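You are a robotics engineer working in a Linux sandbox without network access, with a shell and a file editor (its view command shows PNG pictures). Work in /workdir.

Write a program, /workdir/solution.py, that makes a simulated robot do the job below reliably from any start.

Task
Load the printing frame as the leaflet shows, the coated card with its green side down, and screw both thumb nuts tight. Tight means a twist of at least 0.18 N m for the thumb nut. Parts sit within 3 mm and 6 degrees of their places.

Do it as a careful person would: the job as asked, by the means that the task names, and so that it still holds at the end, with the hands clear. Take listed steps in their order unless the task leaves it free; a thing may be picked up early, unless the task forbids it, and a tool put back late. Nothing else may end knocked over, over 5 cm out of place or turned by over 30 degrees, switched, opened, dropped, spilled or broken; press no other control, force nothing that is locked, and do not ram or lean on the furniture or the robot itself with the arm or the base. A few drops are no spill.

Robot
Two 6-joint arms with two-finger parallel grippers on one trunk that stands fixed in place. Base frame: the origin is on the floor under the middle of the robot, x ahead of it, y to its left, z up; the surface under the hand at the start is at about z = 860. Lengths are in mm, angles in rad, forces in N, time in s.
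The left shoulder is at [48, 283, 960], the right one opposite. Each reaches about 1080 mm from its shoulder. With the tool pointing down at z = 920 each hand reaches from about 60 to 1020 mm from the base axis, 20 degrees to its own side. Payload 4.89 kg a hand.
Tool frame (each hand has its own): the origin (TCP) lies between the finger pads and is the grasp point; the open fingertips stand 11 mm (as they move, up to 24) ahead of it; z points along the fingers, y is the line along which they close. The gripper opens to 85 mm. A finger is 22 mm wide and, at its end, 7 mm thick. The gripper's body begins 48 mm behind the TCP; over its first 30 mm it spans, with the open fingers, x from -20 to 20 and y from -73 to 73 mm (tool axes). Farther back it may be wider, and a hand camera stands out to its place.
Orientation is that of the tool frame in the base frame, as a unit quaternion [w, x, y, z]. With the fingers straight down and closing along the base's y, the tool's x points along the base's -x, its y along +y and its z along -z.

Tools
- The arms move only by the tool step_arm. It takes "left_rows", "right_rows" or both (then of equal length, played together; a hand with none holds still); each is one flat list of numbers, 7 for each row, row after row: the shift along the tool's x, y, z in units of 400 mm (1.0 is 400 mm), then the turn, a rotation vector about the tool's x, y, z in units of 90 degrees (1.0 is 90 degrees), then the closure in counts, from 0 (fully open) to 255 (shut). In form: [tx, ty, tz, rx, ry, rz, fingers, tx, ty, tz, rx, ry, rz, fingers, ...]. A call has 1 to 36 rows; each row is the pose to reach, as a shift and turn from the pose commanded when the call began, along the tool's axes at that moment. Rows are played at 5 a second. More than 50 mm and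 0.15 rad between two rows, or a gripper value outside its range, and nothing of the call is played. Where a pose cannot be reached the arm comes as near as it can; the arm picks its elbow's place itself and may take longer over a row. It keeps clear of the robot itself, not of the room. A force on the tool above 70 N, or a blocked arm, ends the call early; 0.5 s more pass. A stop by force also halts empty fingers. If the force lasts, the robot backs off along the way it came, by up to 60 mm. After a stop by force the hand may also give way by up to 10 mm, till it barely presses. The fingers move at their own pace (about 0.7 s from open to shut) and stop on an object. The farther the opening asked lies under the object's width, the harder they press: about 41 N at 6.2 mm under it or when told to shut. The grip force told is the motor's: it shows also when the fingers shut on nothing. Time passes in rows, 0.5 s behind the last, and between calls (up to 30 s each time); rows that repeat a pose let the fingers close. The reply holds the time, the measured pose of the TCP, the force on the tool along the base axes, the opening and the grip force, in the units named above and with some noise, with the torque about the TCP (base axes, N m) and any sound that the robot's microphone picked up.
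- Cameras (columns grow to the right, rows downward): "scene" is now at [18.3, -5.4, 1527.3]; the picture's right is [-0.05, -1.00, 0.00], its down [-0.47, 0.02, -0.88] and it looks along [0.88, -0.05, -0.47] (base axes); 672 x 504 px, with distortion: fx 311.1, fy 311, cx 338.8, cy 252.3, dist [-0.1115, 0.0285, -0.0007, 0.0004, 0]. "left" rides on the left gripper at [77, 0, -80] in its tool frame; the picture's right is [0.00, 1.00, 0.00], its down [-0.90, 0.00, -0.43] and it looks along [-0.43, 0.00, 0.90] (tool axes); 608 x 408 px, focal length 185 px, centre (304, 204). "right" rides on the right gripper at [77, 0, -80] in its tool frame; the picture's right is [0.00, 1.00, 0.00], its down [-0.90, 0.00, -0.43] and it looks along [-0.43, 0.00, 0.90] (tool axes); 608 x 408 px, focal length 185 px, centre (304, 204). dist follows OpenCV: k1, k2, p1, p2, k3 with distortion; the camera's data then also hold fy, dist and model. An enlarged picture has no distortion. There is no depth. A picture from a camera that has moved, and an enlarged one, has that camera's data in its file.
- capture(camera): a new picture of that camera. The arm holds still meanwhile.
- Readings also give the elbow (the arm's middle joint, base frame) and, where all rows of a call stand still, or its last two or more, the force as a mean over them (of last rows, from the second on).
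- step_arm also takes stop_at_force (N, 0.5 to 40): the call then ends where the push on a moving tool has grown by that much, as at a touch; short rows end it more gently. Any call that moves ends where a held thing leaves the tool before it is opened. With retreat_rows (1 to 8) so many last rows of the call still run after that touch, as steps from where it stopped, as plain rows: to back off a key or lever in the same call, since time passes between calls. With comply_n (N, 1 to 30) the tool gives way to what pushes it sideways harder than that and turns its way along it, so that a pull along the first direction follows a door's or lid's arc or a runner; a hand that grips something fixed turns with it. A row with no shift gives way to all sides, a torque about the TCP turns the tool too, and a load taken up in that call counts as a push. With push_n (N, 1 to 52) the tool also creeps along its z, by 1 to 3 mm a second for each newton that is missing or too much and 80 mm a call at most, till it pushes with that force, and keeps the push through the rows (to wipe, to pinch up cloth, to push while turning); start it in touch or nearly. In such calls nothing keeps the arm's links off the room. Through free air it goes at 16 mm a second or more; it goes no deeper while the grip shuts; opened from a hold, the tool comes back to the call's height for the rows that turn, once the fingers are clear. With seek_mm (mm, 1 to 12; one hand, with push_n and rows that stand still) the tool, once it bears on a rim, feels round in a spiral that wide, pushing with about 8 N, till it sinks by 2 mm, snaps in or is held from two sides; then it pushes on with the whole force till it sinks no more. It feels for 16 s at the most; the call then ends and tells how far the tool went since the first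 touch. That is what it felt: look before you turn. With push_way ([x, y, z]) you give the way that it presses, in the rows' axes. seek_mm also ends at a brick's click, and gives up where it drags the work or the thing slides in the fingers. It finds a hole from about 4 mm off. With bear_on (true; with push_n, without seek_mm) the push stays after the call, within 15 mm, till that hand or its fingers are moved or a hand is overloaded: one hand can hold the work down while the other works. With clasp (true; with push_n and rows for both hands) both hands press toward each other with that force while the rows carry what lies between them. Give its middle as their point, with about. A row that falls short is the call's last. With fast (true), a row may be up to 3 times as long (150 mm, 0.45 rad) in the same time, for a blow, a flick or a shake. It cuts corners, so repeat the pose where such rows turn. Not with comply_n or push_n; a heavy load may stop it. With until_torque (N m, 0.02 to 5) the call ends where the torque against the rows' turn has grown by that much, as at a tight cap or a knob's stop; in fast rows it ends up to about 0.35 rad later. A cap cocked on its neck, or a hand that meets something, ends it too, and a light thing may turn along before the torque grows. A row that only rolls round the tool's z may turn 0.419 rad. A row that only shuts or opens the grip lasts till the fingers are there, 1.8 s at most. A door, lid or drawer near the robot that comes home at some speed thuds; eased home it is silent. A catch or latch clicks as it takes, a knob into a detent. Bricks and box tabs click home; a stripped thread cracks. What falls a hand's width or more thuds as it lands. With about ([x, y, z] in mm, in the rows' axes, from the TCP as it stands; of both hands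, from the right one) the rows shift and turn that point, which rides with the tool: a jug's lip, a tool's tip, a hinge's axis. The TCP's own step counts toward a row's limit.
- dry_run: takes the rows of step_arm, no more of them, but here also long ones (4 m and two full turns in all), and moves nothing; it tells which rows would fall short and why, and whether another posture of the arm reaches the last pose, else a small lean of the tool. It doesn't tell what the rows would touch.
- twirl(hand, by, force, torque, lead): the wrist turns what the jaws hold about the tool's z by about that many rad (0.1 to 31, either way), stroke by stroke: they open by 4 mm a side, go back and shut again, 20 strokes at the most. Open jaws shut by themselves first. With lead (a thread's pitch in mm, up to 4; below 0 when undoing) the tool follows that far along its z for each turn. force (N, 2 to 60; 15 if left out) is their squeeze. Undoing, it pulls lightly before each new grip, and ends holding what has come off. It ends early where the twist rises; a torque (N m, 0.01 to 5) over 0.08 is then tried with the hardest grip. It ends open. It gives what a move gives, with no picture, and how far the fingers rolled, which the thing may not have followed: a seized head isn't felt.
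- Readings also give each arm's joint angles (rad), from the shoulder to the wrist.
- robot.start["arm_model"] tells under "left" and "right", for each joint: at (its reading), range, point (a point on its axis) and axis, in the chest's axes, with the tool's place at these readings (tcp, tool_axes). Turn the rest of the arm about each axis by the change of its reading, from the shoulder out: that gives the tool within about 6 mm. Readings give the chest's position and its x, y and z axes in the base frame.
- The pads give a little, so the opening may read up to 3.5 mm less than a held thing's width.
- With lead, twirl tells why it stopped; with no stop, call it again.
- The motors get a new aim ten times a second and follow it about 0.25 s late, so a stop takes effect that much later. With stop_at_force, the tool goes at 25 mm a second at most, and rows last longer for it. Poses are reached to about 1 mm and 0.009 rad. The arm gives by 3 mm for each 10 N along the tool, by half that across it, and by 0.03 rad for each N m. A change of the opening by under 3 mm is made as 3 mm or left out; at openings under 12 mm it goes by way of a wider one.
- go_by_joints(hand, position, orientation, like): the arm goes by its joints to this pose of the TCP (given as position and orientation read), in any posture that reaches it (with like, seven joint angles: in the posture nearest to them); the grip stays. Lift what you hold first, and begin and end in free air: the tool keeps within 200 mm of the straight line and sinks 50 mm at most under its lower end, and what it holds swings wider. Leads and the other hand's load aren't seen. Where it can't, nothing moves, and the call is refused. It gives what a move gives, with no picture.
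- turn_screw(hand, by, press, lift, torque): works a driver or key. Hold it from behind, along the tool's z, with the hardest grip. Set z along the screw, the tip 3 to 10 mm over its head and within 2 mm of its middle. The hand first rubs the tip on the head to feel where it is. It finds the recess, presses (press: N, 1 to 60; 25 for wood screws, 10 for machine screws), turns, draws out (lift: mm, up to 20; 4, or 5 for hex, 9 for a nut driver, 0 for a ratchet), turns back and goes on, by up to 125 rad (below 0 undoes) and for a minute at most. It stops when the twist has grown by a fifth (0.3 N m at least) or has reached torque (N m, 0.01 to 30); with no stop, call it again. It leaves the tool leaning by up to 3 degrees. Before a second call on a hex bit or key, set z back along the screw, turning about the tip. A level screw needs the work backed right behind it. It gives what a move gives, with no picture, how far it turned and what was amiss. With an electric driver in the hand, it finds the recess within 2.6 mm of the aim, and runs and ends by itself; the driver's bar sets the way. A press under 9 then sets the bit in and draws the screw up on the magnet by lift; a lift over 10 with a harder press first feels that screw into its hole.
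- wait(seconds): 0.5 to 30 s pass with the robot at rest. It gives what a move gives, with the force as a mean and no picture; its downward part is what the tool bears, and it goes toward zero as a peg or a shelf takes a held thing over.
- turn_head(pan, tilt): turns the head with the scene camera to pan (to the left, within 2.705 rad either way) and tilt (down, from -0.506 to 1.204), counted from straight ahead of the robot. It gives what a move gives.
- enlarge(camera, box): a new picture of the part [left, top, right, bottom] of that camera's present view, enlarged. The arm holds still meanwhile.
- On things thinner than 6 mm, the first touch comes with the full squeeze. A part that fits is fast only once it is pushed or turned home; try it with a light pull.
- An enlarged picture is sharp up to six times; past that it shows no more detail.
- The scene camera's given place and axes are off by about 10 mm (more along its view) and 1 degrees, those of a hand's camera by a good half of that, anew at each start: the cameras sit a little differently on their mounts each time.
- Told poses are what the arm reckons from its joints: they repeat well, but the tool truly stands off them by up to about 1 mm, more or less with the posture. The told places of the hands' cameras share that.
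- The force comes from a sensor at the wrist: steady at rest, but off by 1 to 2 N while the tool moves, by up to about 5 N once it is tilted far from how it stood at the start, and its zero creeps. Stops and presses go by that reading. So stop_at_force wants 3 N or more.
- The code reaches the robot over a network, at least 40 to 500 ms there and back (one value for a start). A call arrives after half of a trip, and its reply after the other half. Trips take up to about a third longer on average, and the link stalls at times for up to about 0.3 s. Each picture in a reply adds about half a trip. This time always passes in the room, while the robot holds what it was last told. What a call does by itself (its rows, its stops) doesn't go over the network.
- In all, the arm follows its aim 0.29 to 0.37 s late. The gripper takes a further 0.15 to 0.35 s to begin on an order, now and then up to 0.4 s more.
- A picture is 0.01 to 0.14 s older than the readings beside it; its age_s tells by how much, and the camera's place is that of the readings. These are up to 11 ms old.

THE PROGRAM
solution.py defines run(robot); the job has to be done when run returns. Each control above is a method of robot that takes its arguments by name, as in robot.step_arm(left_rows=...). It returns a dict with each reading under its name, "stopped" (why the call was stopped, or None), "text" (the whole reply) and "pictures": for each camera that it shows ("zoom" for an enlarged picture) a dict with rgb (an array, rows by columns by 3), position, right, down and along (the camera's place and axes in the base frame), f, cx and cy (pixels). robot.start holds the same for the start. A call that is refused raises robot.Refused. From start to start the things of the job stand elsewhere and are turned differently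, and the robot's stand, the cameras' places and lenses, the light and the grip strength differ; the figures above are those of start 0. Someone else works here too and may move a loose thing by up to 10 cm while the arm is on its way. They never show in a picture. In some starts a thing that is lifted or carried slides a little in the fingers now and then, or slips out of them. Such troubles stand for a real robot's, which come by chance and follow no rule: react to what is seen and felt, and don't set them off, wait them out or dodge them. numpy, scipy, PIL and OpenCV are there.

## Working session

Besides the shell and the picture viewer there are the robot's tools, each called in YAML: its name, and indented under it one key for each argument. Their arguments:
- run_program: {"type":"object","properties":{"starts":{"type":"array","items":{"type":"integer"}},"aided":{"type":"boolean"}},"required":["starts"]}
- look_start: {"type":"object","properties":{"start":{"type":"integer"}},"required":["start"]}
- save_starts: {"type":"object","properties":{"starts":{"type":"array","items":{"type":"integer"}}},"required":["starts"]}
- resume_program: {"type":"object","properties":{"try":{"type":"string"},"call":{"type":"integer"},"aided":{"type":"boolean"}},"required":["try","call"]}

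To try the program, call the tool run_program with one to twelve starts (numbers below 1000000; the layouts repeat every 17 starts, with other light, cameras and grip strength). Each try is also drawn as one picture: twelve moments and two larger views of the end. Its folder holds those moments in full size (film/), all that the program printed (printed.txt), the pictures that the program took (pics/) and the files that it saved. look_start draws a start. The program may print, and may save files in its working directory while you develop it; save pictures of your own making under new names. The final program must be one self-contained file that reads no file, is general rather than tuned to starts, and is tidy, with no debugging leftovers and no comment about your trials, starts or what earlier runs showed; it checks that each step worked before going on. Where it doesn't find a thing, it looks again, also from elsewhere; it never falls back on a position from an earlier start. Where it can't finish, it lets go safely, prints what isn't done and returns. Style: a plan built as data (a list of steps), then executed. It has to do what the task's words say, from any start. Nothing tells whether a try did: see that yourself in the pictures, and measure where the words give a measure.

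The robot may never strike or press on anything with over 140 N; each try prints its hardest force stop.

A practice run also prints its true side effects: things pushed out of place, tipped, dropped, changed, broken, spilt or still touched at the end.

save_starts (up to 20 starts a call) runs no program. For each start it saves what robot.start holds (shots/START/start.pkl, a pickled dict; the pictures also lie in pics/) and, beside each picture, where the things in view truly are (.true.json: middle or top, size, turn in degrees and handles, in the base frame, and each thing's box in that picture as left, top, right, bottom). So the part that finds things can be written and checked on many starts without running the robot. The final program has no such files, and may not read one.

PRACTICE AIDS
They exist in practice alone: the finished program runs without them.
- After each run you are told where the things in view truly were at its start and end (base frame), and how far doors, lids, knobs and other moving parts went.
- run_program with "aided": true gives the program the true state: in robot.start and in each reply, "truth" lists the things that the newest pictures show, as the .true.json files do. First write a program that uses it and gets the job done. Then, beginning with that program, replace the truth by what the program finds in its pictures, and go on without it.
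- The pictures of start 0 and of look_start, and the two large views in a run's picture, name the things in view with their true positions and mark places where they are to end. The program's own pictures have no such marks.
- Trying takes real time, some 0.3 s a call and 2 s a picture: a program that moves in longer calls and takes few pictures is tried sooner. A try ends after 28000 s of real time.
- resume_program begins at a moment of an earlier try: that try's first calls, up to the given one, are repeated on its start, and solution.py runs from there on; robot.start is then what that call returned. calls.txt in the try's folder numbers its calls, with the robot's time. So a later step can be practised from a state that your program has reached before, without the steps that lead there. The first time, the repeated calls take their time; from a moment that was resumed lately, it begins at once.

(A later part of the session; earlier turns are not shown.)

View /workdir/pics/m.png

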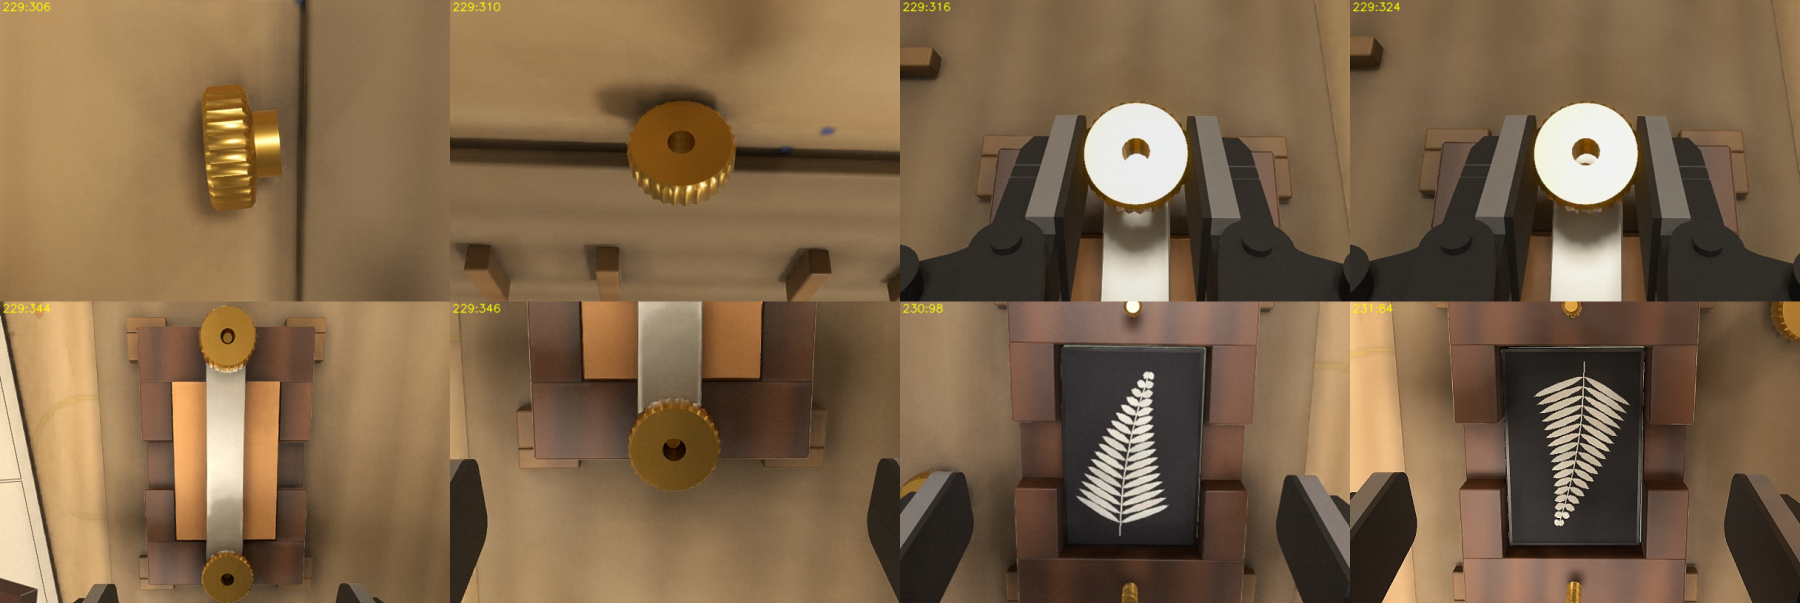

